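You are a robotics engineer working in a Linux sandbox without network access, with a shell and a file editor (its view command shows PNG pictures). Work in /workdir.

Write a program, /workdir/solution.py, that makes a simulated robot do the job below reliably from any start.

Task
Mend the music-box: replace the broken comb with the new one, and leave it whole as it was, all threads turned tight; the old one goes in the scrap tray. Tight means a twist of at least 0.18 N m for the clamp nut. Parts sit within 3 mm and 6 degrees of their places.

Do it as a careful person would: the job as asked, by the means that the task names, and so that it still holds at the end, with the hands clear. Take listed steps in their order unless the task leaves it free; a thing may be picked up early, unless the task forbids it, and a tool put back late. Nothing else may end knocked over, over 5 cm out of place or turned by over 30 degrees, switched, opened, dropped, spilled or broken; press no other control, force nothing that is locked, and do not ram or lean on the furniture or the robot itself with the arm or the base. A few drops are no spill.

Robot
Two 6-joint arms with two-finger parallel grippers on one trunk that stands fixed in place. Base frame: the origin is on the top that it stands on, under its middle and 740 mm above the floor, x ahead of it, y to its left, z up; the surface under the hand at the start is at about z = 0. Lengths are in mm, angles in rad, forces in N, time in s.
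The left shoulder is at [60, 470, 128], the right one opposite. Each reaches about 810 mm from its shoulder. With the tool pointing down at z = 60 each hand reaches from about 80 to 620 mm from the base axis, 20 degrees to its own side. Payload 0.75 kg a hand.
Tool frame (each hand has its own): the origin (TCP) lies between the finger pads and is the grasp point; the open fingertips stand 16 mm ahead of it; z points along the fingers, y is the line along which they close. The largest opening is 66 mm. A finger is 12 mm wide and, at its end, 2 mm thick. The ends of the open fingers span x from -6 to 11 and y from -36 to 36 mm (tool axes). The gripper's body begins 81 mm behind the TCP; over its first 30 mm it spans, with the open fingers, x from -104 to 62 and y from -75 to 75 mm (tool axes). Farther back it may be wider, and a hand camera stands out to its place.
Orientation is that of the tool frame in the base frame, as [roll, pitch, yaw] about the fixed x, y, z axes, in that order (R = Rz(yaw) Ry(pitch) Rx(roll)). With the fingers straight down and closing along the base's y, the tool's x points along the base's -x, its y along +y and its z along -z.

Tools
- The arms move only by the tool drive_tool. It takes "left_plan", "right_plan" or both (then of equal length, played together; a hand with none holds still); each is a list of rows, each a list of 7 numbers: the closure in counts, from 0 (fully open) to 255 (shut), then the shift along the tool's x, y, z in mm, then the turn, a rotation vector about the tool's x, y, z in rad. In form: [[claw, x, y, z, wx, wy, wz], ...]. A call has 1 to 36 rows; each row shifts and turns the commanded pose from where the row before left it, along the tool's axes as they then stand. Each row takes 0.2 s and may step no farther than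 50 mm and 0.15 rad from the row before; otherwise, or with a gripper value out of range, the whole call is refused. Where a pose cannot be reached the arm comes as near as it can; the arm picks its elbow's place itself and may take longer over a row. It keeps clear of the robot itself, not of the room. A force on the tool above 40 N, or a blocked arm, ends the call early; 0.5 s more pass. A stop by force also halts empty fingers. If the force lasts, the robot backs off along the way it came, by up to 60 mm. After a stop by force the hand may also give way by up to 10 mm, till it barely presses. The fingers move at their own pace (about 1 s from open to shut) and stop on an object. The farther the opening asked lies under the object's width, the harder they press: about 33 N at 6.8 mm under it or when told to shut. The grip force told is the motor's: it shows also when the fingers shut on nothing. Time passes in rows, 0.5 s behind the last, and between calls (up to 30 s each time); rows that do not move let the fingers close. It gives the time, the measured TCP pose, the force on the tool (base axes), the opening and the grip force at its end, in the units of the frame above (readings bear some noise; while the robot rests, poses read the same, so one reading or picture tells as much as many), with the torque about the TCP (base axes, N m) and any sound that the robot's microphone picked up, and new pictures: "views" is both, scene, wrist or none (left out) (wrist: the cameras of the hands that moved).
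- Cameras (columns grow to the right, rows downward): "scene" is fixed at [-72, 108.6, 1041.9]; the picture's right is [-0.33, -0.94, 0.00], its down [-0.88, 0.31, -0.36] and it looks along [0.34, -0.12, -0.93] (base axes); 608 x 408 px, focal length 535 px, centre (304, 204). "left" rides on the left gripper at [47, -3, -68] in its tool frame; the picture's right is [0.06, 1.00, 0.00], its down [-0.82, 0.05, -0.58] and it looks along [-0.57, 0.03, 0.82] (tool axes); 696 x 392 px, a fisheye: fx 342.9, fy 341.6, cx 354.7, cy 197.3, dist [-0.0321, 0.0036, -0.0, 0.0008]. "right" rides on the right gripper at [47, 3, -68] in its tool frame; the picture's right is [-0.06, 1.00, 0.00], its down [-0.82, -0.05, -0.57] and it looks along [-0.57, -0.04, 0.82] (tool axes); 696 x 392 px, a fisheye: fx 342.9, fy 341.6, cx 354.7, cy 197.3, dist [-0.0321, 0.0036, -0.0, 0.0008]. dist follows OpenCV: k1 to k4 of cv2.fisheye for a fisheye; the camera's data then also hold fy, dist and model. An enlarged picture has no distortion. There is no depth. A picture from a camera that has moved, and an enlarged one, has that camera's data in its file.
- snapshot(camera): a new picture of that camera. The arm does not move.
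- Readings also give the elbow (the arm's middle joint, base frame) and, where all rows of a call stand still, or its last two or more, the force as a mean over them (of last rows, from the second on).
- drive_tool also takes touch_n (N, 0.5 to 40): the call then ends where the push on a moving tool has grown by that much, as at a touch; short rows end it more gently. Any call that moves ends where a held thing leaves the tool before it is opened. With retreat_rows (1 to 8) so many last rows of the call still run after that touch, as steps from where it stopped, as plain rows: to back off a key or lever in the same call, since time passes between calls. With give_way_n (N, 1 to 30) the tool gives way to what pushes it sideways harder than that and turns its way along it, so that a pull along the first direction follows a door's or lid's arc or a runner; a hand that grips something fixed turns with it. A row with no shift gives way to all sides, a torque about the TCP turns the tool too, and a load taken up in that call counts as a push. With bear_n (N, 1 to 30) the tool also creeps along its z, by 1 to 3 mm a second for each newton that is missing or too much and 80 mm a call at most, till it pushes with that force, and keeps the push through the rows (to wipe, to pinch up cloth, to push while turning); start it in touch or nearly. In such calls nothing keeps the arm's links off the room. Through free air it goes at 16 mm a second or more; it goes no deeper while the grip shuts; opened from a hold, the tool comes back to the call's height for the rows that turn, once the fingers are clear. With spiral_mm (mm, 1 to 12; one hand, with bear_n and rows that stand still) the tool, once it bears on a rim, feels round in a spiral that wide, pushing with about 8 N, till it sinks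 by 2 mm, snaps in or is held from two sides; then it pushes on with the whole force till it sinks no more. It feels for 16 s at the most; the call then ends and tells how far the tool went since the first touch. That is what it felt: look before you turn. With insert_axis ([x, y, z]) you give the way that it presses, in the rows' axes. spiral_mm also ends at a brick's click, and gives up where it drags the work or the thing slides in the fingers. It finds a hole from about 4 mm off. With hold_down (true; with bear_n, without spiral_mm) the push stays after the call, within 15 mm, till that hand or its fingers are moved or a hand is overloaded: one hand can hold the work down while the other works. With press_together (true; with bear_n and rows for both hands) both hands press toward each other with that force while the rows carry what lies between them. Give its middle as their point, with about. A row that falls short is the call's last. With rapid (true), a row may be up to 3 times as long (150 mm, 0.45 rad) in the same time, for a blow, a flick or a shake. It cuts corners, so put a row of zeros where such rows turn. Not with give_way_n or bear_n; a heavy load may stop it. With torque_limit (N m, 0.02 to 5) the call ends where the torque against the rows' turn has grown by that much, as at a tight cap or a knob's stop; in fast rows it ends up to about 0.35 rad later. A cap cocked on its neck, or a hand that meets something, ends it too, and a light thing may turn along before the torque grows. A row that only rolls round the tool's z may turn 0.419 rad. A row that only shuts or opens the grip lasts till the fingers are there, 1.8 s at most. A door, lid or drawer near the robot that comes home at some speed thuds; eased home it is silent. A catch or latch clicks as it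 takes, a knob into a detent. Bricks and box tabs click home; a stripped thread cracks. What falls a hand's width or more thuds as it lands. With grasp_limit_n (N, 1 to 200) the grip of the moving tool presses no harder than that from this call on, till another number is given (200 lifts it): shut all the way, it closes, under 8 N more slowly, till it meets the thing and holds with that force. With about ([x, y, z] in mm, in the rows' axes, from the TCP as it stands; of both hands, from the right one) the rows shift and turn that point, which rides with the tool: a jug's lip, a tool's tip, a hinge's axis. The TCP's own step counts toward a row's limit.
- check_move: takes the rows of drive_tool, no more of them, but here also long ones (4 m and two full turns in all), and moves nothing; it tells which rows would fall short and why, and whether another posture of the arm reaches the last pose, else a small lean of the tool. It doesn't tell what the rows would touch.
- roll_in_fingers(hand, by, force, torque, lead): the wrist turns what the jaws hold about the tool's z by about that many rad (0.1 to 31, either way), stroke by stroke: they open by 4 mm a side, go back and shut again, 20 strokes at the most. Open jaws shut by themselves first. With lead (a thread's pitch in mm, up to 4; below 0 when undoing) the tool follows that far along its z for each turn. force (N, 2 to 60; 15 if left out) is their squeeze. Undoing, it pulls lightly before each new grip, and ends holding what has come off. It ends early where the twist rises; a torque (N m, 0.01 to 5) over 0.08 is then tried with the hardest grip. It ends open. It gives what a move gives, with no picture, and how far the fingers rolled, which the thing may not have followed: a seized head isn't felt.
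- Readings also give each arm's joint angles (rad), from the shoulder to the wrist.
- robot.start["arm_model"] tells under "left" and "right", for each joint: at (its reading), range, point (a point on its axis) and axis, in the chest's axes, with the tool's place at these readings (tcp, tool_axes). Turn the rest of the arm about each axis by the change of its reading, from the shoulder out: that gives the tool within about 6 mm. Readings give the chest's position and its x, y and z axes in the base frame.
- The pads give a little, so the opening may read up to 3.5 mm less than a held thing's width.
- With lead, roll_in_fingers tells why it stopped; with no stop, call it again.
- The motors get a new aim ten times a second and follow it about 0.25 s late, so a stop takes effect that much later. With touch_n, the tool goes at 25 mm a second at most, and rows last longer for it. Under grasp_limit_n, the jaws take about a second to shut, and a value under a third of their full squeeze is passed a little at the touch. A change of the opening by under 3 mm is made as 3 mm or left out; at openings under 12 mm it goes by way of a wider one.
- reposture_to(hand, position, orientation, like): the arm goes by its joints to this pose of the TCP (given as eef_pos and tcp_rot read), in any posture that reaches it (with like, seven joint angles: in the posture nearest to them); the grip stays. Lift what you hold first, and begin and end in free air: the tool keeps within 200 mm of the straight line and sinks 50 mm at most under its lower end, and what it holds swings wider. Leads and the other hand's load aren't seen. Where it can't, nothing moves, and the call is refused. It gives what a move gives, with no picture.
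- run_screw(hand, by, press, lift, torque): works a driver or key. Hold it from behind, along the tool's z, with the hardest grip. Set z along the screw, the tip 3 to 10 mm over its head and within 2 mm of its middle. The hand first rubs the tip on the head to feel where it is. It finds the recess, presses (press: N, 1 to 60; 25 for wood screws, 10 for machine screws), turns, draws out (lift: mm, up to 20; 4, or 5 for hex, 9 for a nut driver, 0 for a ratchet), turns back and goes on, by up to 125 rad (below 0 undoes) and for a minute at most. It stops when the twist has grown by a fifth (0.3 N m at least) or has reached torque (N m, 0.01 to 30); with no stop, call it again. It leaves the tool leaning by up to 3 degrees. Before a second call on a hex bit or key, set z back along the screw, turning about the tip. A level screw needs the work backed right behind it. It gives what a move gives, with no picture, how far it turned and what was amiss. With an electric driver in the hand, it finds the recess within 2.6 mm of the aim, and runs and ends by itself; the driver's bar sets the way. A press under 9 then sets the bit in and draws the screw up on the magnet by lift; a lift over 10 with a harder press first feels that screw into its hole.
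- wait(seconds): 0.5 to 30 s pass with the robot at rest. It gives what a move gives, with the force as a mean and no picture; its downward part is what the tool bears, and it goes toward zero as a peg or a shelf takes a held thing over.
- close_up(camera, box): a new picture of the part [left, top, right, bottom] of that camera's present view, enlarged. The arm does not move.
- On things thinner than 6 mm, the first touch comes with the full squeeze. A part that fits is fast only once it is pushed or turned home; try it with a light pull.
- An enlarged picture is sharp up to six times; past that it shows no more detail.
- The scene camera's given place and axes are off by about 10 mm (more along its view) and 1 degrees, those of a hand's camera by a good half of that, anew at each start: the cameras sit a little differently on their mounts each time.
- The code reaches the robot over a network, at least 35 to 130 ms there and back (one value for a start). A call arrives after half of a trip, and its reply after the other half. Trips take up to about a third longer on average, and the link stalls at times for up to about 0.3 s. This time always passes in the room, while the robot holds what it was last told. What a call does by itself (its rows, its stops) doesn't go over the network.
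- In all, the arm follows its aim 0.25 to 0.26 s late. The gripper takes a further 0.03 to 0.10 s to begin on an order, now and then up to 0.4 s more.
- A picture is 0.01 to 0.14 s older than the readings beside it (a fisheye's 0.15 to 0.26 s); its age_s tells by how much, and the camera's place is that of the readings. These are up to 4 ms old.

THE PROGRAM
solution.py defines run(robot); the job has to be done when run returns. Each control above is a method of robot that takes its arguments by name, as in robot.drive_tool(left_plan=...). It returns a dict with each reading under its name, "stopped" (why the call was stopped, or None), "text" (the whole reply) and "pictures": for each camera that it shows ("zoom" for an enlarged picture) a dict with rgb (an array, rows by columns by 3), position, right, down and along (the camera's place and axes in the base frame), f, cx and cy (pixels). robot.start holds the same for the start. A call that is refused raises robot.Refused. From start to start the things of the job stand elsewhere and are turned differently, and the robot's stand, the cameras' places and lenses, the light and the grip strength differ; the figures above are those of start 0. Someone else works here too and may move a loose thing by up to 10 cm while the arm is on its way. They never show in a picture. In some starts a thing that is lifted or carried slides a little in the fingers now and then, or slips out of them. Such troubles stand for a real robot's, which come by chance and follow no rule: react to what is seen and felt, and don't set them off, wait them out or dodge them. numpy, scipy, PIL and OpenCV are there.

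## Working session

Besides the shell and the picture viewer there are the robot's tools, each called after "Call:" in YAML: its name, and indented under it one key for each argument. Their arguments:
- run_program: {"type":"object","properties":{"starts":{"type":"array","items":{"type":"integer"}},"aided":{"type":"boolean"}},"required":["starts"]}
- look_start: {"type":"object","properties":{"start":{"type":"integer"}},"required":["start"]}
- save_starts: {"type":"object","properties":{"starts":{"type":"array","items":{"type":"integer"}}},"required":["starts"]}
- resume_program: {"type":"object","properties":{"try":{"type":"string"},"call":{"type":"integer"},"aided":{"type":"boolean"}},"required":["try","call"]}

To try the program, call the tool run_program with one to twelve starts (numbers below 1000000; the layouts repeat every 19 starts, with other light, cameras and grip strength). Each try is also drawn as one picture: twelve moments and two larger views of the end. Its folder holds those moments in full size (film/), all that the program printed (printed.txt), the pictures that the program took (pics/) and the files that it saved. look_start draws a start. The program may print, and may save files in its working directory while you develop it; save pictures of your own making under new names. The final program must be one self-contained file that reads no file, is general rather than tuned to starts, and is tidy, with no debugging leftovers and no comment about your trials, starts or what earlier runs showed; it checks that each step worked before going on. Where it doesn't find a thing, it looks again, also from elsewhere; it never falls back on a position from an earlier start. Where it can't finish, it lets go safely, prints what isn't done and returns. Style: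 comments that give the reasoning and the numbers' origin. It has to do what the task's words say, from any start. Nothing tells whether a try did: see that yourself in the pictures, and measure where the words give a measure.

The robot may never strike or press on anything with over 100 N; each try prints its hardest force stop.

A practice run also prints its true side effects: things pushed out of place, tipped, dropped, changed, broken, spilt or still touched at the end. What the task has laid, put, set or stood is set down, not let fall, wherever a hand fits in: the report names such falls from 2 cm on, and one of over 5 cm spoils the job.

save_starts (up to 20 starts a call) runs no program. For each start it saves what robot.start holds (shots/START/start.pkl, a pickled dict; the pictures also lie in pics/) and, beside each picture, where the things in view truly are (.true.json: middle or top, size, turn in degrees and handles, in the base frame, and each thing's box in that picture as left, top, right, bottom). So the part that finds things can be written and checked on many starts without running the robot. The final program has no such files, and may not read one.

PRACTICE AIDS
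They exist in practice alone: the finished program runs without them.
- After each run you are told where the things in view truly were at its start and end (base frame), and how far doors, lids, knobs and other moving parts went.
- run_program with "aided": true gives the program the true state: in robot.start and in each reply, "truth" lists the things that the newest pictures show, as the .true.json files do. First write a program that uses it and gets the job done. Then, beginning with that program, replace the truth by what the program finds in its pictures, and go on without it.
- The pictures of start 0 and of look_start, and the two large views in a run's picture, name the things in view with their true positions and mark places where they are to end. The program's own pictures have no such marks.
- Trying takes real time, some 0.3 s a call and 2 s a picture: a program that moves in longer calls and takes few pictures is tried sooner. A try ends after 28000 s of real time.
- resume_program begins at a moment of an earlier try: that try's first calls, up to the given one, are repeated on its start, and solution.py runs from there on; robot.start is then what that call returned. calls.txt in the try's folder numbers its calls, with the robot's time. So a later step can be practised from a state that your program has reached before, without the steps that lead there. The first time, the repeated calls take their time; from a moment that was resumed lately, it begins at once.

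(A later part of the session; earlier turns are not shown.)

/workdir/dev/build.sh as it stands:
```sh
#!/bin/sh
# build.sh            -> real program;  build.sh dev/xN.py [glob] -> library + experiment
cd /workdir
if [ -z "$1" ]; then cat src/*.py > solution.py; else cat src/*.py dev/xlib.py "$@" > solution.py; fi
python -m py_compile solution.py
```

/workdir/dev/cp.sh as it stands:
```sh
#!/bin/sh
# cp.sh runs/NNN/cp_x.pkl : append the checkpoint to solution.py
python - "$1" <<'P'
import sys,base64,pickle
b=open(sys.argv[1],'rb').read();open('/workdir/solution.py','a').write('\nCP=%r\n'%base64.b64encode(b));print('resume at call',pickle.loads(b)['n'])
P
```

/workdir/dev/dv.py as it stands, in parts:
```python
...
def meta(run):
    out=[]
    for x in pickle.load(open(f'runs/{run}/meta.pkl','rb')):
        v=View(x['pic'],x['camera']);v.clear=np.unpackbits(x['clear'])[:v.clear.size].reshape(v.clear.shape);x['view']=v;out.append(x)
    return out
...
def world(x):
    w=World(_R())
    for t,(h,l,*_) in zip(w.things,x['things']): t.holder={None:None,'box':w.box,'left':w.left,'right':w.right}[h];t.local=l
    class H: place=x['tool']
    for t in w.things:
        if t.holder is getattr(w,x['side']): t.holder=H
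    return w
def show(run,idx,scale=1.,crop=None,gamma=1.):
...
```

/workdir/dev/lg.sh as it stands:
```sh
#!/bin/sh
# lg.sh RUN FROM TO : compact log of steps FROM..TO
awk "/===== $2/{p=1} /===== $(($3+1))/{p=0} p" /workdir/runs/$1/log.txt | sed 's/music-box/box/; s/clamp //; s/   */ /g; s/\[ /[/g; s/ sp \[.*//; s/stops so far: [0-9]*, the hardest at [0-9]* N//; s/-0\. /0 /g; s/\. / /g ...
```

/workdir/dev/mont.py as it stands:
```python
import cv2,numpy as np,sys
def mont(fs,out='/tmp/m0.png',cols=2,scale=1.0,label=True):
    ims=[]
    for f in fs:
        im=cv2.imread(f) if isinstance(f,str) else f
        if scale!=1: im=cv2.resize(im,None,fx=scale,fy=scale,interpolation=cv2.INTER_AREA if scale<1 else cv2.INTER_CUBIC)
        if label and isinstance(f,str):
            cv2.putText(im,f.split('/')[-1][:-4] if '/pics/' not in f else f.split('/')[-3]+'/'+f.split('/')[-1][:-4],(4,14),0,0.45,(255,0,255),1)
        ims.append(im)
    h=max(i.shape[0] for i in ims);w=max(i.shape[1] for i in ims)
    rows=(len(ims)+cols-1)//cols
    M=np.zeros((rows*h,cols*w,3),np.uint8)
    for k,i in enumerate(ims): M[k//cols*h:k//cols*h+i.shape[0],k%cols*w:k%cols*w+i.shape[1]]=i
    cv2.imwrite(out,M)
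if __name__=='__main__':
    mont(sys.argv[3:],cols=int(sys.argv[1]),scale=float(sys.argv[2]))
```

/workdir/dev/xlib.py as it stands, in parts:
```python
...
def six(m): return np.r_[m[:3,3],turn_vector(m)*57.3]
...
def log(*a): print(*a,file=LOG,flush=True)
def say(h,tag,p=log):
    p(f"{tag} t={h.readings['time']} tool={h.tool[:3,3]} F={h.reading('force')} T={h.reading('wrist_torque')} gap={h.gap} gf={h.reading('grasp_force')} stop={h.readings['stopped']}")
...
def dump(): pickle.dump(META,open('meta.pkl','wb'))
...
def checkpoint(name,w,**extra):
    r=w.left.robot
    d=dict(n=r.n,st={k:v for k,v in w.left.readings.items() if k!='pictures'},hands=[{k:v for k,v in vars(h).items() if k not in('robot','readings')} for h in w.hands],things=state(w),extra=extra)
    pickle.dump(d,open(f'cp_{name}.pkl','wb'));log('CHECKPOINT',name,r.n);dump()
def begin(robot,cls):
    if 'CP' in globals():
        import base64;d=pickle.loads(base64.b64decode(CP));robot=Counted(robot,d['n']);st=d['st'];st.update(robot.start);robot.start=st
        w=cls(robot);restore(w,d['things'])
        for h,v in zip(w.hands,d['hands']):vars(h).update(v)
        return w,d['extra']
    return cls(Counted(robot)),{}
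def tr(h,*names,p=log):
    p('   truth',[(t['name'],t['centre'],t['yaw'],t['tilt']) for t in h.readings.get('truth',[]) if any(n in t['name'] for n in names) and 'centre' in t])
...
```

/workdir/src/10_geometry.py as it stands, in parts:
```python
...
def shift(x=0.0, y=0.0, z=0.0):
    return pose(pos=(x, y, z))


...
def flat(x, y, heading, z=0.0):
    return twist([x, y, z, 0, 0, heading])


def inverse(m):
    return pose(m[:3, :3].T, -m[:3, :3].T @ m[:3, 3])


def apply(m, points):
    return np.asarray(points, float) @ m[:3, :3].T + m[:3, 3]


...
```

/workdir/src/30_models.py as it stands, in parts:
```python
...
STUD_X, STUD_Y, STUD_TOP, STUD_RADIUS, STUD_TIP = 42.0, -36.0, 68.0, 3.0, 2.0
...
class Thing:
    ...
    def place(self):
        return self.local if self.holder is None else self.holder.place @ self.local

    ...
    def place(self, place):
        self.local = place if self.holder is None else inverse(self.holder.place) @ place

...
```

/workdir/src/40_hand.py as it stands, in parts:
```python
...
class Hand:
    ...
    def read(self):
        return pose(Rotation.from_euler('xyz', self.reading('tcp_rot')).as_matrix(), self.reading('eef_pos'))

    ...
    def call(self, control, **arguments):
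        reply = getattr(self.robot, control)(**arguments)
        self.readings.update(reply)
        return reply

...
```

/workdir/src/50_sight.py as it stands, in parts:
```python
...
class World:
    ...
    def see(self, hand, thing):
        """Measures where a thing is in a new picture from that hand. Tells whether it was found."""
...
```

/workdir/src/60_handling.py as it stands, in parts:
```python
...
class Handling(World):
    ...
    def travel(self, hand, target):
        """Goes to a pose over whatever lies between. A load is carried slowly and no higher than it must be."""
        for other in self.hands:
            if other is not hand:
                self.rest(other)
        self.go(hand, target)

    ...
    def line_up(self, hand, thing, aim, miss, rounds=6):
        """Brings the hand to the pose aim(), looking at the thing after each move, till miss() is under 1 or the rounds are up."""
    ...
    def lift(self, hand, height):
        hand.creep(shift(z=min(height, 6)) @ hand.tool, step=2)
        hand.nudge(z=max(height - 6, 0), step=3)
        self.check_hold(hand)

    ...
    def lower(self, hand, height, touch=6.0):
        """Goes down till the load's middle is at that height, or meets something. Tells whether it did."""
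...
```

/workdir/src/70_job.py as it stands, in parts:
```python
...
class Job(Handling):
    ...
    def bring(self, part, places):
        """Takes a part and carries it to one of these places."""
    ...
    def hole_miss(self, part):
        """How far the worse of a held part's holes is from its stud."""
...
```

View /workdir/start0/pics/000_scene.png

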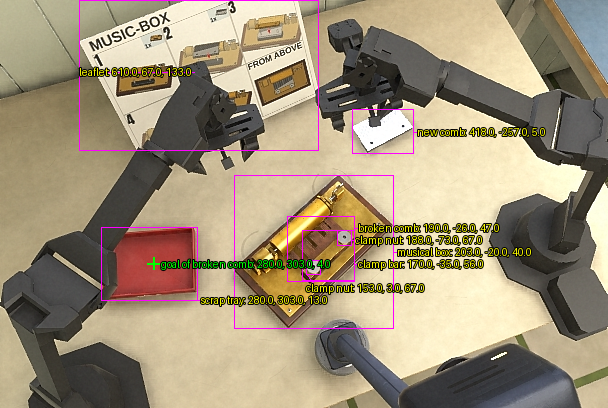

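```bash
cd /workdir && ls runs/019_start8 runs/019_start8/film | head -50; dev/lg.sh 019_start8 5 5
```

```text
runs/019_start8:
calls.txt
cp_0.pkl
cp_1.pkl
cp_2.pkl
cp_3.pkl
cp_4.pkl
cp_5.pkl
film
film.png
log.txt
meta.pkl
pics
printed.txt
solution.py

runs/019_start8/film:
00_0s.png
01_16s.png
02_41s.png
03_78s.png
04_103s.png
05_131s.png
06_165s.png
07_210s.png
08_268s.png
09_375s.png
10_468s.png
11_549s.png
===== 5 fit the new comb
 #40 t=404 see r new comb 0.87 n=118 d [4.7 1.5 3.2 0.1 -1 1.4] tcp [70 -20.9 156 ]
 #41 t=407 see r new comb 0.87 n=107 d [-0.6 1.4 -1.5 -0.6 0.9 1.2] tcp [66.9 -19 60 ]
 #42 t=411 see r new comb 0.81 n=97 d [-1.6 0.2 -0.7 0.1 0.4 0.3] tcp [65.2 -19.4 28.6]
 #43 t=416 see r new comb 0.85 n=103 d [-0.1 -0.5 -0.3 0.1 0 0 ] tcp [68.3 -20.3 32.9]
 #44 t=419 see r new comb 0.87 n=105 d [-0.4 0.3 -0.3 0.1 0.2 0.1] tcp [67.9 -20.9 21.7]
 nestle new comb [5.34 -0.08 -4.47 0 0 0 ] F [0.7 0.5 4.6] T [-0.19 0.29 -0.03] z 21.7
 #45 t=422 see r new comb 0.87 n=104 d [0.2 0.4 -0.1 0.1 0.2 -0.3] tcp [62.8 -21.1 16.1]
 nestle new comb [0.07 0.12 0.92 0.01 0 0.01] F [1.4 -2.3 9 ] T [-0.16 0.32 -0.08] z 16.1
 #46 t=425 see r new comb 0.84 n=101 d [2.5 -1.1 -0.2 0 0.1 -1.3] tcp [62.1 -20.6 16.7]
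 nestle new comb [-0.65 -0.37 0.29 0 0 0.02] F [-3 -3.2 -2.2] T [0.22 -0.28 0.01] z 16.7
 #47 t=427 held r new comb 0.79 n=90 [-0.5 0.5 0 0.2 -0.2 1.7] gap 24.8
 #48 t=432 held r new comb 0.76 n=87 [0.1 0.2 0.1 0.2 -0.6 1.2] gap 24.5
 #49 t=436 held r new comb 0.84 n=93 [-0.4 -0.3 0.5 -0.5 -0.9 0.9] gap 24.5
 #49 t=436 see r box 0.78 n=104 d [3.3 2.4 2.6 -0.5 -2.6 1.1] tcp [125 -31.4 124.9]
 #50 t=440 held r new comb 0.81 n=90 [-0.3 -0.3 0.3 -0.2 -1 0.9] gap 24.5
 #50 t=440 see r box 0.78 n=83 d [2.6 -2 -3.1 1.2 2.2 -0.5] tcp [64.1 -36.3 116.4]
 holes new comb [1.18 0.37 61.3 1.13 -0.11 58.49] F [-3.2 -10.1 -3.9] T [-0.15 -0.03 0.06] z 116.4
 #51 t=444 held r new comb 0.85 n=94 [-0.4 -0.3 0.5 -0.4 -1.3 0.9] gap 24.5
 #51 t=444 see r box 0.72 n=67 d [0.1 -0.6 -1.1 0.3 0.3 0.3] tcp [59.8 -38.2 88.9]
 holes new comb [-2.61 -3.13 30.84 -2.61 -2.54 30.53] F [1.2 1.3 0.8] T [-0.45 0.27 0.02] z 88.9
 #52 t=448 held r new comb 0.84 n=93 [-0.4 -0.1 0.6 -0.4 -1.6 1.1] gap 24.5
 #52 t=448 see r box 0.75 n=73 d [0.2 -0.2 0.6 0.2 -0.2 0 ] tcp [63.1 -36.4 87.4]
 holes new comb [0.96 -0.22 28 0.95 -0.44 28.82] F [1.2 2.4 0.9] T [-0.49 0.17 0.07] z 87.4
 #53 t=453 held r new comb 0.85 n=93 [-0.5 -0.1 0.7 -0.2 -1.8 1.1] gap 24.5
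 #53 t=453 see r box 0.75 n=70 d [0.2 0 -0.1 0.1 0 -0.1] tcp [62.7 -35.7 89.8]
 holes new comb [0.72 -0.04 29.93 0.71 0.16 31.17] F [-0.8 -3.1 -0.7] T [-0.39 0.25 -0.03] z 89.8
 [283 drive_tool] stopped in row 10 (right hand): the force on the tool changed by as much as was asked; the commanded pose now lies on the row's line, as far a
 #54 t=456 held r new comb 0.84 n=92 [-0.4 0 0.5 -0.1 -1.9 1.1] gap 24.5
 #54 t=456 see r box 0.73 n=66 d [-0.1 -0.2 0 0 0 0.1] tcp [62.2 -35.3 85.4]
 holes new comb [0.03 0.05 25.94 0.03 0.51 26.75] F [-1.4 -4 -2.1] T [0.12 -0.12 -0.03] z 85.4
 #55 t=461 held r new comb 0.86 n=94 [-0.4 -0.1 0.6 -0.4 -2.2 1 ] gap 24.5
 #55 t=461 see r box 0.75 n=68 d [0.1 -0.1 -0.3 0 0 -0.1] tcp [62 -35.6 94 ]
 holes new comb [-0.19 0.51 34.8 -0.19 0.33 35.47] F [1.1 3.3 -10 ] T [0.1 -0.13 0.03] z 94.0
 #56 t=466 held r new comb 0.85 n=93 [-0.3 -0.2 0.6 -0.3 -2.4 1 ] gap 24.5
 #56 t=466 see r box 0.74 n=67 d [0 0.2 0.3 -0.1 -0.1 -0.1] tcp [58.8 -34.1 100.4]
 holes new comb [-3.8 1.52 43.12 -3.8 1.74 42.2 ] F [2.9 6 -0.6] T [-0.46 0.27 0.02] z 100.4
 #57 t=470 held r new comb 0.86 n=94 [-0.3 -0.2 0.6 -0.2 -2.6 1 ] gap 24.5
 #57 t=470 see r box 0.73 n=63 d [-0.1 -0.1 -0.2 0 0.1 0.2] tcp [63.2 -35.8 88.3]
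 holes new comb [0.69 0.04 30.43 0.68 -0.01 30 ] F [2.4 4.4 -0.1] T [-0.5 0.11 0.02] z 88.3
 [296 drive_tool] stopped in row 11 (right hand): the force on the tool changed by as much as was asked; the commanded pose now lies on the row's line, as far a
 #58 t=474 held r new comb 0.87 n=96 [-0.2 -0.2 0.6 -0.3 -2.9 1 ] gap 24.5
 #58 t=474 see r box 0.72 n=62 d [0 0 -0.2 -0.1 0 0.1] tcp [62.8 -35.7 84.1]
 holes new comb [0.16 -0.07 26.56 0.15 0.06 25.84] F [-1.2 -4 -2.6] T [0.1 -0.13 -0.01] z 84.1
 #59 t=479 held r new comb 0.84 n=92 [-0.3 -0.3 0.8 -0.4 -3.2 0.9] gap 24.5
 #59 t=479 see r box 0.73 n=66 d [0.2 0.2 0.1 -0.2 -0.1 -0.1] tcp [61.5 -35.1 93.3]
 holes new comb [-0.84 1.06 34.64 -0.84 0.67 35.02] F [1.3 2.8 -9.9] T [0.22 0.01 0.01] z 93.3
 #60 t=483 held r new comb 0.84 n=92 [-0.2 -0.3 0.7 -0.3 -3.4 0.8] gap 24.5
 #60 t=483 see r box 0.73 n=63 d [-0.2 -0.1 -0.2 0.1 0.1 0 ] tcp [60.3 -34.9 97.4]
 holes new comb [-2.47 0.26 40.89 -2.48 0.8 39.47] F [1.5 3.6 -2.3] T [-0.16 -0.04 0.03] z 97.4
 #61 t=487 held r new comb 0.86 n=94 [-0.2 -0.2 0.7 -0.3 -3.6 0.9] gap 24.5
 #61 t=487 see r box 0.70 n=60 d [0 -0.2 0.2 0.1 -0.1 0 ] tcp [61.7 -35 94.8]
 holes new comb [-0.93 0.61 37.56 -0.93 0.84 36.7 ] F [-1.2 -0.8 1.6] T [-0.5 0.23 0.06] z 94.8
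 #62 t=491 held r new comb 0.84 n=92 [-0.2 -0.1 0.6 -0.3 -3.7 0.9] gap 24.5
 #62 t=491 see r box 0.73 n=66 d [-0.2 0 -0.2 0.1 0 0 ] tcp [62.5 -37 87.3]
 holes new comb [0.03 -1.36 28.32 0.02 -1.1 28.82] F [-0.7 -2.6 0.5] T [-0.35 0.06 0.02] z 87.3
 #63 t=496 held r new comb 0.83 n=91 [-0.1 -0.1 0.6 -0.3 -3.8 0.9] gap 24.5
 #63 t=496 see r box 0.78 n=71 d [0.2 0.3 0 -0.2 0 0.1] tcp [63 -37.6 86.4]
 holes new comb [0.56 -1.82 26.78 0.56 -1.81 27.75] F [2.1 4.3 -0.9] T [-0.46 0.28 0.02] z 86.4
 #64 t=500 held r new comb 0.84 n=92 [-0.2 -0.1 0.8 -0.2 -4 0.9] gap 24.5
 #64 t=500 see r box 0.71 n=65 d [0 -0.3 -0.1 0 0.1 0 ] tcp [62.9 -35.6 87.4]
 holes new comb [0.42 0.56 28.94 0.42 0.33 29.12] F [1.3 1.6 1.1] T [-0.5 0.13 0.04] z 87.4
 [318 drive_tool] stopped in row 9 (right hand): the force on the tool changed by as much as was asked; the commanded pose now lies on the row's line, as far al
 #65 t=503 held r new comb 0.87 n=96 [0 -0.1 0.6 -0.3 -4.1 0.8] gap 24.5
 #65 t=503 see r box 0.71 n=61 d [0 0 0.2 -0.1 0.1 -0.1] tcp [61.3 -35.2 84.6]
 holes new comb [-1.47 1.26 26.81 -1.48 0.91 26.34] F [-0.3 0.4 -2.1] T [0.1 -0.15 -0.01] z 84.6
 #66 t=508 held r new comb 0.86 n=94 [0 -0.2 0.6 -0.3 -4.3 0.6] gap 24.5
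 #66 t=508 see r box 0.73 n=64 d [0.1 -0.1 0.1 0.2 -0.1 0 ] tcp [60.8 -35.6 94.7]
 holes new comb [-1.88 1.5 36.22 -1.88 0.52 36.27] F [1.5 2.4 -8.8] T [0.14 -0.02 -0.01] z 94.7
 #67 t=513 held r new comb 0.83 n=91 [0.1 -0.2 0.6 -0.3 -4.4 0.6] gap 24.5
 #67 t=513 see r box 0.71 n=65 d [-0.1 -0.1 0 0 0 0 ] tcp [60.3 -35.9 98.4]
 holes new comb [-2.68 0 41.63 -2.69 -0.02 40.3 ] F [2.1 5.2 -0.5] T [-0.49 0.13 0.05] z 98.4
 #68 t=517 held r new comb 0.89 n=97 [0.1 -0.1 0.6 -0.3 -4.6 0.6] gap 24.5
 #68 t=517 see r box 0.68 n=58 d [0.1 -0.1 0 0 0 0.1] tcp [61.9 -35.4 92 ]
 holes new comb [-1.05 -0.09 34.57 -1.06 0.47 33.82] F [0.1 -1.2 1.2] T [-0.5 0.13 0.04] z 92.0
 #69 t=521 held r new comb 0.87 n=95 [0.2 -0.1 0.5 -0.2 -4.7 0.6] gap 24.5
 #69 t=521 see r box 0.69 n=61 d [-0.1 0.3 -0.2 0 -0.1 0 ] tcp [62.5 -35.3 90 ]
 holes new comb [-0.29 0.56 30.74 -0.3 0.56 31.34] F [0.3 0.4 2.3] T [-0.52 0.13 0.09] z 90.0
 [334 drive_tool] stopped in row 10 (right hand): the force on the tool changed by as much as was asked; the commanded pose now lies on the row's line, as far a
 #70 t=525 held r new comb 0.86 n=95 [0.1 -0.2 0.6 -0.4 -4.7 0.6] gap 24.5
 #70 t=525 see r box 0.65 n=55 d [-0.2 -0.1 -0.1 0.1 0 0 ] tcp [61.3 -35.1 85.2]
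 holes new comb [-1.51 0.87 26.49 -1.51 0.84 26.67] F [0.8 2.2 -0.1] T [-0.03 -0.05 -0.02] z 85.2
 #71 t=530 held r new comb 0.84 n=93 [0.2 -0.2 0.6 -0.3 -4.9 0.5] gap 24.5
 #71 t=530 see r box 0.69 n=65 d [0.2 -0.1 -0.1 -0.1 0 -0.1] tcp [61.9 -35.5 93.5]
 holes new comb [-0.71 1.02 33.61 -0.72 0.43 34.77] F [2.1 4.1 -9.7] T [0.17 0.01 -0.02] z 93.5
 #72 t=534 held r new comb 0.87 n=96 [0.2 -0.2 0.6 -0.3 -5.1 0.5] gap 24.5
 #72 t=534 see r box 0.70 n=63 d [0.2 0.3 0.4 -0.1 -0.1 0 ] tcp [60.2 -35.6 99.8]
 holes new comb [-3.05 0.2 43.84 -3.07 0.27 41.9 ] F [3 6.2 -0.3] T [-0.43 0.11 0.07] z 99.8
 #73 t=538 held r new comb 0.84 n=92 [0.2 -0.3 0.6 -0.3 -5.2 0.3] gap 24.5
 #73 t=538 see r box 0.69 n=59 d [0 -0.2 -0.1 0 0.1 0 ] tcp [62.4 -34.3 94.3]
 holes new comb [-0.61 1.8 36.29 -0.61 1.53 36.02] F [-0.7 -2.9 1.5] T [-0.47 0.26 0.02] z 94.3
 #74 t=542 held r new comb 0.85 n=93 [0.2 -0.3 0.6 -0.4 -5.3 0.3] gap 24.5
 #74 t=542 see r box 0.71 n=62 d [-0.2 -0.1 -0.2 0 0.1 0.1] tcp [63.2 -35.4 87.5]
 holes new comb [0.2 0.52 29.41 0.2 0.38 29.17] F [-0.7 -2.1 0.1] T [-0.31 0.11 0.01] z 87.5
 [350 drive_tool] stopped in row 8 (right hand): the force on the tool changed by as much as was asked; the commanded pose now lies on the row's line, as far al
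 #75 t=545 held r new comb 0.84 n=93 [0.3 -0.4 0.6 -0.5 -5.4 0.2] gap 24.5
 #75 t=545 see r box 0.70 n=61 d [0 0.2 -0.1 0 0 0 ] tcp [63.3 -35.6 83.8]
 holes new comb [0.27 0.3 25.54 0.27 0.15 25.44] F [-2 -5.2 -3.3] T [0.15 -0.07 -0.04] z 83.8
Traceback (most recent call last):
 File "solution.py", line 1343, in run
 checkpoint(str(k),w,k=k);log('=====',k,name);step();tr(w.left,'comb','bar','nut','box')
 ~~~~^^
 File "solution.py", line 1272, in <lambda>
 ('fit the new comb', lambda: self.mount(self.new)),
 ~~~~~~~~~~^^^^^^^^^^
 File "solution.py", line 1243, in mount
 self.thread_on(hand, part, 6)
 ~~~~~~~~~~~~~~^^^^^^^^^^^^^^^
 File "solution.py", line 1238, in thread_on
 raise Trouble(f'the {part.name} does not go onto the studs')
<run_path>.Trouble: the new comb does not go onto the studs
```

```bash
cd /workdir && cat > /tmp/a.py <<'E'
exec(open('dev/dv.py').read())
M=meta('019_start8')
for i in range(49,76):
    x=M[i];T={t['name']:t for t in x['truth']}
    if 'new comb' in T and 'musical box' in T:
        b=T['musical box'];c=T['new comb']
        B=flat(b['centre'][0],b['centre'][1],math.radians(b['yaw']))
        w=world(x)
        f={k:p for k,p,_ in x['fits']}
        est=inverse(f[0])@f[3]@shift(z=5)
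        print(i,b['centre'],b['yaw'],apply(inverse(B),c['centre']),c['yaw']-b['yaw'],c['tilt'],'est',est[:3,3])
print(M[58]['truth'][:2])
ims=show('019_start8',[58],2)
cv2.imwrite('/tmp/m0.png',ims[0])
E
python /tmp/a.py
```

```text
49 [262.0, -5.0, 40.0] -95.0 [ 65.33 -12.35 110.  ] 1.0 2 est [ 63.02 -11.36 110.36]
50 [262.0, -5.0, 40.0] -95.0 [  1.22 -13.95 107.  ] 0.0 2 est [  1.46 -15.   107.4 ]
51 [262.0, -5.0, 40.0] -95.0 [ -3.59 -16.37  78.  ] 1.0 0 est [ -2.73 -17.88  77.87]
52 [262.0, -5.0, 40.0] -95.0 [  0.22 -14.03  75.  ] 0.0 1 est [  0.96 -15.34  75.45]
53 [262.0, -5.0, 40.0] -95.0 [  0.22 -14.03  76.  ] 0.0 1 est [  0.59 -14.92  77.47]
54 [262.0, -5.0, 40.0] -95.0 [ -0.86 -13.12  72.  ] 1.0 1 est [ -0.13 -14.7   73.26]
55 [262.0, -5.0, 40.0] -95.0 [ -0.86 -13.12  81.  ] 0.0 1 est [ -0.18 -14.59  82.16]
56 [262.0, -5.0, 40.0] -95.0 [ -4.93 -12.48  89.  ] 1.0 1 est [ -3.8  -13.38  89.71]
57 [262.0, -5.0, 40.0] -95.0 [  0.22 -14.03  76.  ] 0.0 1 est [  0.72 -14.97  77.17]
58 [262.0, -5.0, 40.0] -95.0 [ -0.77 -14.12  73.  ] 0.0 1 est [  0.17 -15.02  73.24]
59 [262.0, -5.0, 40.0] -95.0 [ -1.86 -13.21  81.  ] 0.0 1 est [ -0.77 -14.13  81.82]
60 [262.0, -5.0, 40.0] -95.0 [ -3.85 -13.39  87.  ] 1.0 1 est [ -2.52 -14.51  87.32]
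61 [262.0, -5.0, 40.0] -95.0 [ -1.86 -13.21  83.  ] 1.0 1 est [ -0.93 -14.29  84.21]
62 [262.0, -5.0, 40.0] -95.0 [ -0.69 -15.12  75.  ] 1.0 1 est [ -0.07 -16.24  75.59]
63 [262.0, -5.0, 40.0] -95.0 [ -0.6  -16.11  74.  ] 0.0 1 est [  0.5  -16.79  74.17]
64 [262.0, -5.0, 40.0] -95.0 [ -0.86 -13.12  75.  ] 0.0 0 est [  0.47 -14.54  76.  ]
65 [262.0, -5.0, 40.0] -95.0 [ -1.94 -12.22  73.  ] 0.0 0 est [ -1.36 -13.93  73.65]
66 [262.0, -5.0, 40.0] -95.0 [ -2.94 -12.3   83.  ] 0.0 0 est [ -1.64 -14.01  83.31]
67 [262.0, -5.0, 40.0] -95.0 [ -3.85 -13.39  87.  ] 0.0 1 est [ -2.6  -15.03  88.05]
68 [262.0, -5.0, 40.0] -95.0 [ -1.86 -13.21  80.  ] 1.0 1 est [ -1.15 -14.84  81.33]
69 [262.0, -5.0, 40.0] -95.0 [ -0.86 -13.12  77.  ] 0.0 1 est [ -0.33 -14.43  78.  ]
70 [262.0, -5.0, 40.0] -95.0 [ -2.85 -13.3   73.  ] 0.0 1 est [ -1.51 -14.17  73.67]
71 [262.0, -5.0, 40.0] -95.0 [ -1.86 -13.21  81.  ] 0.0 1 est [ -0.63 -14.26  81.13]
72 [262.0, -5.0, 40.0] -95.0 [ -3.85 -13.39  89.  ] 0.0 1 est [ -2.96 -14.79  89.97]
73 [262.0, -5.0, 40.0] -95.0 [ -1.94 -12.22  82.  ] 0.0 0 est [ -0.52 -13.36  83.26]
74 [262.0, -5.0, 40.0] -95.0 [ -0.86 -13.12  76.  ] 0.0 1 est [  0.25 -14.56  76.33]
75 [262.0, -5.0, 40.0] -95.0 [ -0.86 -13.12  72.  ] 0.0 1 est [  0.32 -14.8   72.6 ]
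[{'name': 'musical box', 'centre': [262.0, -5.0, 40.0], 'size': [300.0, 160.0, 80.0], 'yaw': -95.0, 'tilt': 0, 'foot_top_z': [0.0, 80.0]}, {'name': 'new comb', 'centre': [248.0, -3.0, 73.0], 'size': [120.0, 68.0, 10.0], 'yaw': -95.0, 'tilt': 1, 'foot_top_z': [66.0, 79.0]}]
```

View /tmp/m0.png

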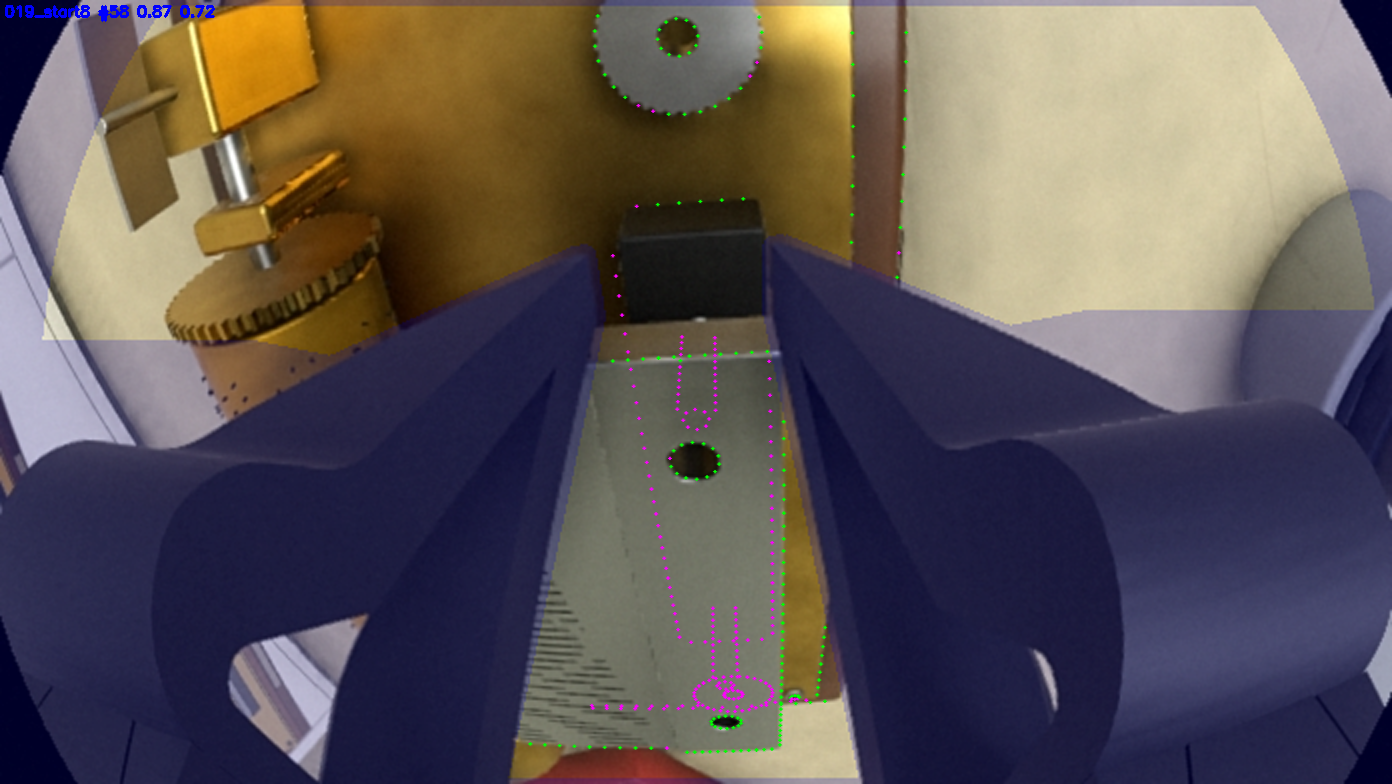

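```bash
cd /workdir && cat > dev/x10.py <<'E'
import traceback
def run(robot):
    w,X=begin(robot,Job);part=w.new
    def hover(): return w.box.place @ shift(z=STUD_TOP + 4 - part.seat[2, 3]) @ part.seat @ inverse(part.local)
    try:
        if X.get('k')==5:
            hand, grip, seat = w.bring(part, lambda: [w.box.place @ part.seat])
            w.travel(hand, shift(z=100 - seat[2, 3]) @ seat @ inverse(part.local) @ shift(120 - abs(grip[0, 3])))
            w.line_up(hand, w.box, hover, lambda off: max(w.hole_miss(part) / 0.6, abs(off[2]) / 2.5))
            checkpoint('hover',w,k=9)
        hand=part.holder
        w.lower(hand,62);say(hand,'touch',print)
        r=hand.call('drive_tool',**{hand.side+'_plan':[[255,0,0,0,0,0,0]]*2},bear_n=4,spiral_mm=3)
        print(r['text'][:600]);say(hand,'spiral',print);tr(hand,'new',p=print)
        w.see(hand,w.box);w.hole_miss(part)
    except Exception as e:
        print('FAILED',repr(e));log(traceback.format_exc())
    finally: dump()
E
dev/build.sh dev/x10.py && dev/cp.sh runs/019_start8/cp_5.pkl
```

```text
resume at call 237
```

Call:
resume_program:
  try: "019_start8"
  call: 237
  aided: true

```text
start 8: the program ran to its end; ended at 461 s after 43 calls; force stops 0; side effects: mbox comb is still touched; picture: runs/020_start8/film.png
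truly, at the start (base frame, mm): musical box middle [263.0, -7.0, 40.0], turned -95.0 degrees; new comb middle [190.0, -283.0, 5.0], turned -45.0 degrees; clamp bar middle [227.0, -4.0, 56.0], turned -95.0 degrees; clamp nut middle [231.0, 38.0, 67.0], turned -95.0 degrees; clamp nut middle [224.0, -46.0, 67.0], turned -95.0 degrees; broken comb middle [249.0, -5.0, 47.0], turned -95.0 degrees; scrap tray inside top [319.0, 322.0, 4.0], turned -65.0 degrees; leaflet middle [547.0, -37.0, 133.0], turned -90.0 degrees; scrap tray middle [319.0, 322.0, 13.0], turned -65.0 degrees
truly, at the end (base frame, mm): musical box middle [262.0, -5.0, 40.0], turned -95.0 degrees; new comb middle [247.0, -5.0, 48.0], turned -95.0 degrees; clamp bar middle [290.0, -392.0, 4.0], turned -93.0 degrees; clamp nut middle [235.0, 97.0, 33.0], turned 40.0 degrees; clamp nut middle [218.0, -98.0, 33.0], turned -106.0 degrees; broken comb middle [334.0, 313.0, 9.0], turned -65.0 degrees; scrap tray inside top [319.0, 322.0, 4.0], turned -65.0 degrees; scrap tray middle [319.0, 322.0, 13.0], turned -65.0 degrees; leaflet middle [547.0, -37.0, 133.0], turned -90.0 degrees
touch t=448.7 tool=[219.5  -66.6   83.92] F=[1.5 3.2 0.1] T=[-0.09  0.01  0.03] gap=24.5 gf=31.9 stop=stopped in row 9 (right hand): the force on the tool changed by as much as was asked; the commanded pose now lies on the row's line, as far along as the tool got
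time: 459.9
left_eef_pos: [359.5, 469.6, 250.2]
left_tcp_rot: [3.133, 0.053, -3.063]
left_force: [-1.0, 0.8, -0.2]
left_mean force: [-0.66, 0.09, 0.04]
left_wrist_torque: [-0.02, 0.01, -0.04]
left_finger_gap: 36.3
left_grasp_force: 0.0
left_joint angles: [0.01, -0.23, 0.0, 1.747, -0.012, 1.573, 0.087]
left_elbow: [50.0, 470.0, 434.0]
right_eef_pos: [218.4, -70.0, 59.8]
right_tcp_rot: [3.086, 0.003, -1.681]
right_force: [-0.3, 0.7, -0.7]
right_mean force: [1.33, 3.86, 4.55]
right_wrist_torque: [-0.02, -0.06, -0.01]
right_finger_gap: 24.5
right_grasp_force: 32.0
right_joint angles: [1.168, 0.361
spiral t=459.9 tool=[218.4  -70.    57.92] F=[-0.3  0.7 -0.7] T=[-0.02 -0.06 -0.01] gap=24.5 gf=32.0 stop=stopped in row 2 (right hand): it sank and bears again, or is held from two sides; the commanded pose is now the measured one
   truth [('new comb', [247.0, -5.0, 48.0], -95.0, 1)]
```

```bash
cd /workdir && cat > dev/x11.py <<'E'
import traceback
def run(robot):
    w,X=begin(robot,Job);part=w.new;hand=part.holder
    try:
        for dx,dy,dyaw in [(-1.5,0,0),(2.5,0,0),(0.8,-2.2,0),(0.8,1.5,0),(0.8,-.5,1.2),(0.8,-.5,-1.2)]:
            def hover(): return w.box.place @ shift(z=STUD_TOP + 4 - part.seat[2, 3]) @ flat(dx,dy,dyaw/57.3)@part.seat @ inverse(part.local)
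            w.line_up(hand, w.box, hover, lambda off: np.abs(off/[.7,.7,2,.01,.01,.006]).max())
            w.lower(hand,62);w.see(hand,w.box);a=six(inverse(w.box.place@part.seat)@part.place);t=hand.readings['time']
            r=hand.call('drive_tool',**{hand.side+'_plan':[[255,0,0,0,0,0,0]]*2},bear_n=4,spiral_mm=3)
            w.see(hand,w.box);b=six(inverse(w.box.place@part.seat)@part.place)
            print(dx,dy,dyaw,a.round(1),b.round(1),round(r['time']-t),r['stopped'][30:90],hand.gap);tr(hand,'new','box')
            w.lift(hand,STUD_TOP+6-part.place[2,3])
    except Exception as e:
        print('FAILED',repr(e));log(traceback.format_exc())
    finally: dump()
E
dev/build.sh dev/x11.py && dev/cp.sh runs/020_start8/cp_hover.pkl; grep -A3 "sank" runs/020_start8/log.txt | cut -c1-400
```

```text
resume at call 276
   [278 drive_tool] the right tool went since the first touch: [-1.5, -3.3, -26.1] | stopped in row 2 (right hand): it sank and bears again, or is held from two sides; CP is now the measured
  #12 t=461 held r new comb 0.61 n=71 [ 0.8 -0.2  0.9  0.7 -1.1 -0.2] gap 24.5
  #12 t=461 see r music-box 0.75 n=76 d [-0.2 -0.5 -0.3 -0.4  0.2  0.4] tcp [ 64.8 -36.8  57.6] sp [0.12 0.13 0.34]
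  holes new comb [ 0.99 -1.07  1.19  0.98 -1.23 -0.12] F [-1.2  1.  -2.3] T [-0.04 -0.05 -0.04] z 57.6
```

Call:
resume_program:
  try: "020_start8"
  call: 276
  aided: true

```text
start 8: the program ran to its end; ended at 446 s after 2 calls; force stops 0; side effects: none; picture: runs/021_start8/film.png
truly, at the start (base frame, mm): musical box middle [263.0, -7.0, 40.0], turned -95.0 degrees; new comb middle [190.0, -283.0, 5.0], turned -45.0 degrees; clamp bar middle [227.0, -4.0, 56.0], turned -95.0 degrees; clamp nut middle [231.0, 38.0, 67.0], turned -95.0 degrees; clamp nut middle [224.0, -46.0, 67.0], turned -95.0 degrees; broken comb middle [249.0, -5.0, 47.0], turned -95.0 degrees; scrap tray inside top [319.0, 322.0, 4.0], turned -65.0 degrees; leaflet middle [547.0, -37.0, 133.0], turned -90.0 degrees; scrap tray middle [319.0, 322.0, 13.0], turned -65.0 degrees
truly, at the end (base frame, mm): musical box middle [262.0, -5.0, 40.0], turned -95.0 degrees; new comb middle [196.0, -264.0, 5.0], turned -48.0 degrees; clamp bar middle [290.0, -392.0, 4.0], turned -93.0 degrees; clamp nut middle [235.0, 97.0, 33.0], turned 40.0 degrees; clamp nut middle [218.0, -98.0, 33.0], turned -106.0 degrees; broken comb middle [334.0, 313.0, 9.0], turned -65.0 degrees; scrap tray inside top [319.0, 322.0, 4.0], turned -65.0 degrees; scrap tray middle [319.0, 322.0, 13.0], turned -65.0 degrees; leaflet middle [547.0, -37.0, 133.0], turned -90.0 degrees
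FAILED Lost('the new comb has slipped out of the right hand')
```

```bash
cd /workdir && wc -l runs/020_start8/calls.txt runs/021_start8/calls.txt; tail -12 runs/020_start8/calls.txt | cut -c1-150; echo; tail -5 runs/021_start8/calls.txt | cut -c1-150; sed -n 236,240p runs/020_start8/calls.txt | cut -c1-150
```

```text
  280 runs/020_start8/calls.txt
  278 runs/021_start8/calls.txt
  558 total
269 437.6 s wait
270 437.8 s snapshot
271 440.7 s drive_tool
272 441.9 s wait
273 442.0 s snapshot
274 444.9 s drive_tool
275 446.0 s wait
276 446.1 s snapshot
277 448.7 s drive_tool
278 459.9 s drive_tool
279 461.0 s wait
280 461.1 s snapshot

274 443.4 s drive_tool
275 444.5 s wait
276 444.6 s snapshot
277 445.7 s wait
278 445.8 s snapshot
236 391.2 s drive_tool
237 392.4 s drive_tool
238 393.2 s drive_tool
239 397.2 s drive_tool
240 403.0 s drive_tool
```

View /workdir/runs/021_start8/film.png

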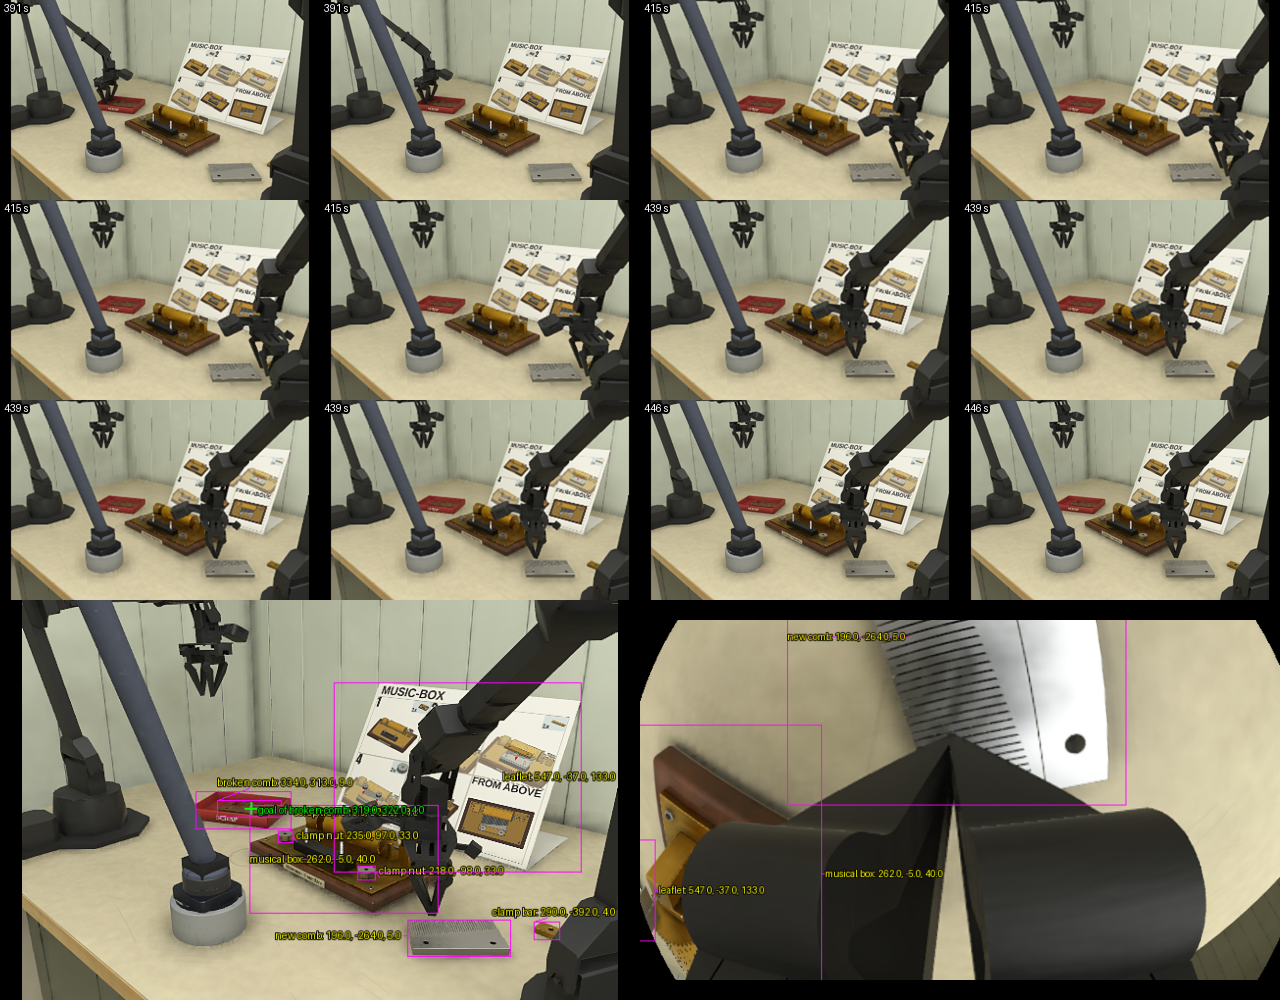

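```bash
cd /workdir && python - <<'E'
s=open('dev/x11.py').read()
s=s.replace("hand=part.holder\n    try:\n","hand=None\n    try:\n        hand, grip, seat = w.bring(part, lambda: [w.box.place @ part.seat])\n        w.travel(hand, shift(z=100 - seat[2, 3]) @ seat @ inverse(part.local) @ shift(120 - abs(grip[0, 3])))\n")
open('dev/x11.py','w').write(s)
E
dev/build.sh dev/x11.py && dev/cp.sh runs/019_start8/cp_5.pkl
```

```text
resume at call 237
```

Call:
resume_program:
  try: "019_start8"
  call: 237
  aided: true

```text
start 8: the program ran to its end; ended at 518 s after 74 calls; force stops 0; side effects: mbox comb is still touched; picture: runs/022_start8/film.png
truly, at the start (base frame, mm): musical box middle [263.0, -7.0, 40.0], turned -95.0 degrees; new comb middle [190.0, -283.0, 5.0], turned -45.0 degrees; clamp bar middle [227.0, -4.0, 56.0], turned -95.0 degrees; clamp nut middle [231.0, 38.0, 67.0], turned -95.0 degrees; clamp nut middle [224.0, -46.0, 67.0], turned -95.0 degrees; broken comb middle [249.0, -5.0, 47.0], turned -95.0 degrees; scrap tray inside top [319.0, 322.0, 4.0], turned -65.0 degrees; leaflet middle [547.0, -37.0, 133.0], turned -90.0 degrees; scrap tray middle [319.0, 322.0, 13.0], turned -65.0 degrees
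truly, at the end (base frame, mm): musical box middle [262.0, -5.0, 40.0], turned -95.0 degrees; new comb middle [248.0, -3.0, 47.0], turned -94.0 degrees; clamp bar middle [290.0, -392.0, 4.0], turned -93.0 degrees; clamp nut middle [235.0, 97.0, 33.0], turned 40.0 degrees; clamp nut middle [218.0, -98.0, 33.0], turned -106.0 degrees; broken comb middle [334.0, 313.0, 9.0], turned -65.0 degrees; scrap tray inside top [319.0, 322.0, 4.0], turned -65.0 degrees; scrap tray middle [319.0, 322.0, 13.0], turned -65.0 degrees; leaflet middle [547.0, -37.0, 133.0], turned -90.0 degrees
-1.5 0 0 [-2.4  0.9 26.7  0.2 -0.2 -0. ] [ 1.5 -1.1  0.8 -0.3  0.5 -0. ] 11  it sank and bears again, or is held from two sides; the com 24.5
FAILED TypeError("'NoneType' object is not subscriptable")
```

```bash
cd /workdir && tail -32 runs/022_start8/log.txt | sed 's/music-box/box/; s/   */ /g; s/\[ /[/g; s/ sp \[.*//' | cut -c1-260
```

```text
 #12 t=448 held r new comb 0.87 n=95 [-0.6 -0.1 0.2 -0.5 -1.6 1. ] gap 24.5
 #12 t=448 see r box 0.73 n=67 d [0.3 -0.2 -0. 0.1 -0. -0.1] tcp [60.4 -36.8 88.2]
 #13 t=453 held r new comb 0.84 n=92 [-0.6 -0.1 0.3 -0.6 -1.8 1.1] gap 24.5
 #13 t=453 see r box 0.70 n=64 d [-0.1 -0.1 -0.1 -0. 0. 0.2] tcp [61.2 -35.4 86.5]
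 [283 drive_tool] stopped in row 7 (right hand): TOUCH; CP now lies on the row's line, as far along as the tool got
 #14 t=456 held r new comb 0.87 n=95 [-0.5 -0.1 0.2 -0.6 -1.9 1.1] gap 24.5
 #14 t=456 see r box 0.73 n=65 d [-0.1 0.2 -0.1 0. -0. -0.1] tcp [59.8 -35.1 85.7]
 [286 drive_tool] the right tool went since the first touch: [-2.5, -4.3, -26.0] | stopped in row 2 (right hand): it sank and bears again, or is held from two sides; CP is now the measured
 #15 t=468 held r new comb 0.65 n=74 [-0.1 -0.2 -0.2 -0.3 -2. 0.9] gap 24.5
 #15 t=468 see r box 0.71 n=80 d [-0. -0.2 0.2 -0.3 -0. 0.4] tcp [64.2 -36.8 59.7]
 truth [('musical box', [262.0, -5.0, 40.0], -95.0, 0), ('new comb', [247.0, -5.0, 47.0], -95.0, 1)]
 #16 t=475 held r new comb 0.87 n=95 [-0.3 -0.2 0.3 -0.4 -2.6 0.8] gap 24.5
 #16 t=475 see r box 0.75 n=70 d [0.1 -0. -0.1 0.4 0.1 -0.5] tcp [63.2 -37.1 92.5]
 #17 t=479 held r new comb 0.86 n=94 [-0.3 -0.2 0.2 -0.3 -2.9 0.8] gap 24.5
 #17 t=479 see r box 0.74 n=67 d [0.2 0. 0.1 -0.1 0. 0. ] tcp [62.3 -34. 98.5]
 #18 t=483 held r new comb 0.86 n=94 [-0.2 -0.1 0.1 -0.2 -3. 0.9] gap 24.5
 #18 t=483 see r box 0.81 n=79 d [-0.4 -0.2 0.2 0.1 -0.1 0.1] tcp [66.2 -36.4 89.5]
 #19 t=488 held r new comb 0.87 n=95 [-0.2 -0.1 0.2 -0.2 -3.3 0.9] gap 24.5
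 #19 t=488 see r box 0.76 n=72 d [0.3 0.2 0.1 0.1 0.1 -0. ] tcp [65.2 -36. 91.5]
 #20 t=492 held r new comb 0.87 n=95 [-0.1 -0.2 0.1 -0.3 -3.5 0.9] gap 24.5
 #20 t=492 see r box 0.76 n=70 d [-0.1 -0.1 -0.3 -0. -0.1 0. ] tcp [65.7 -35.9 90.1]
 #21 t=497 held r new comb 0.86 n=94 [-0.1 -0.1 0.1 -0.2 -3.8 0.9] gap 24.5
 #21 t=497 see r box 0.76 n=68 d [-0. -0.2 0.1 -0.1 -0. 0.1] tcp [63.9 -35.8 78.2]
 [309 drive_tool] the right tool went since the first touch: [-0.7, -0.3, -0.5]
 #22 t=518 held r new comb 0.63 n=72 [0.8 -0.3 -0.3 0.2 -5.4 0.2] gap 24.5
 #22 t=518 see r box 0.73 n=82 d [-0.6 -0. -0.1 -0.4 0.1 0.3] tcp [63.1 -36. 59. ]
Traceback (most recent call last):
 File "solution.py", line 1349, in run
 print(dx,dy,dyaw,a.round(1),b.round(1),round(r['time']-t),r['stopped'][30:90],hand.gap);tr(hand,'new','box')
 ~~~~~~~~~~~~^^^^^^^
TypeError: 'NoneType' object is not subscriptable
```

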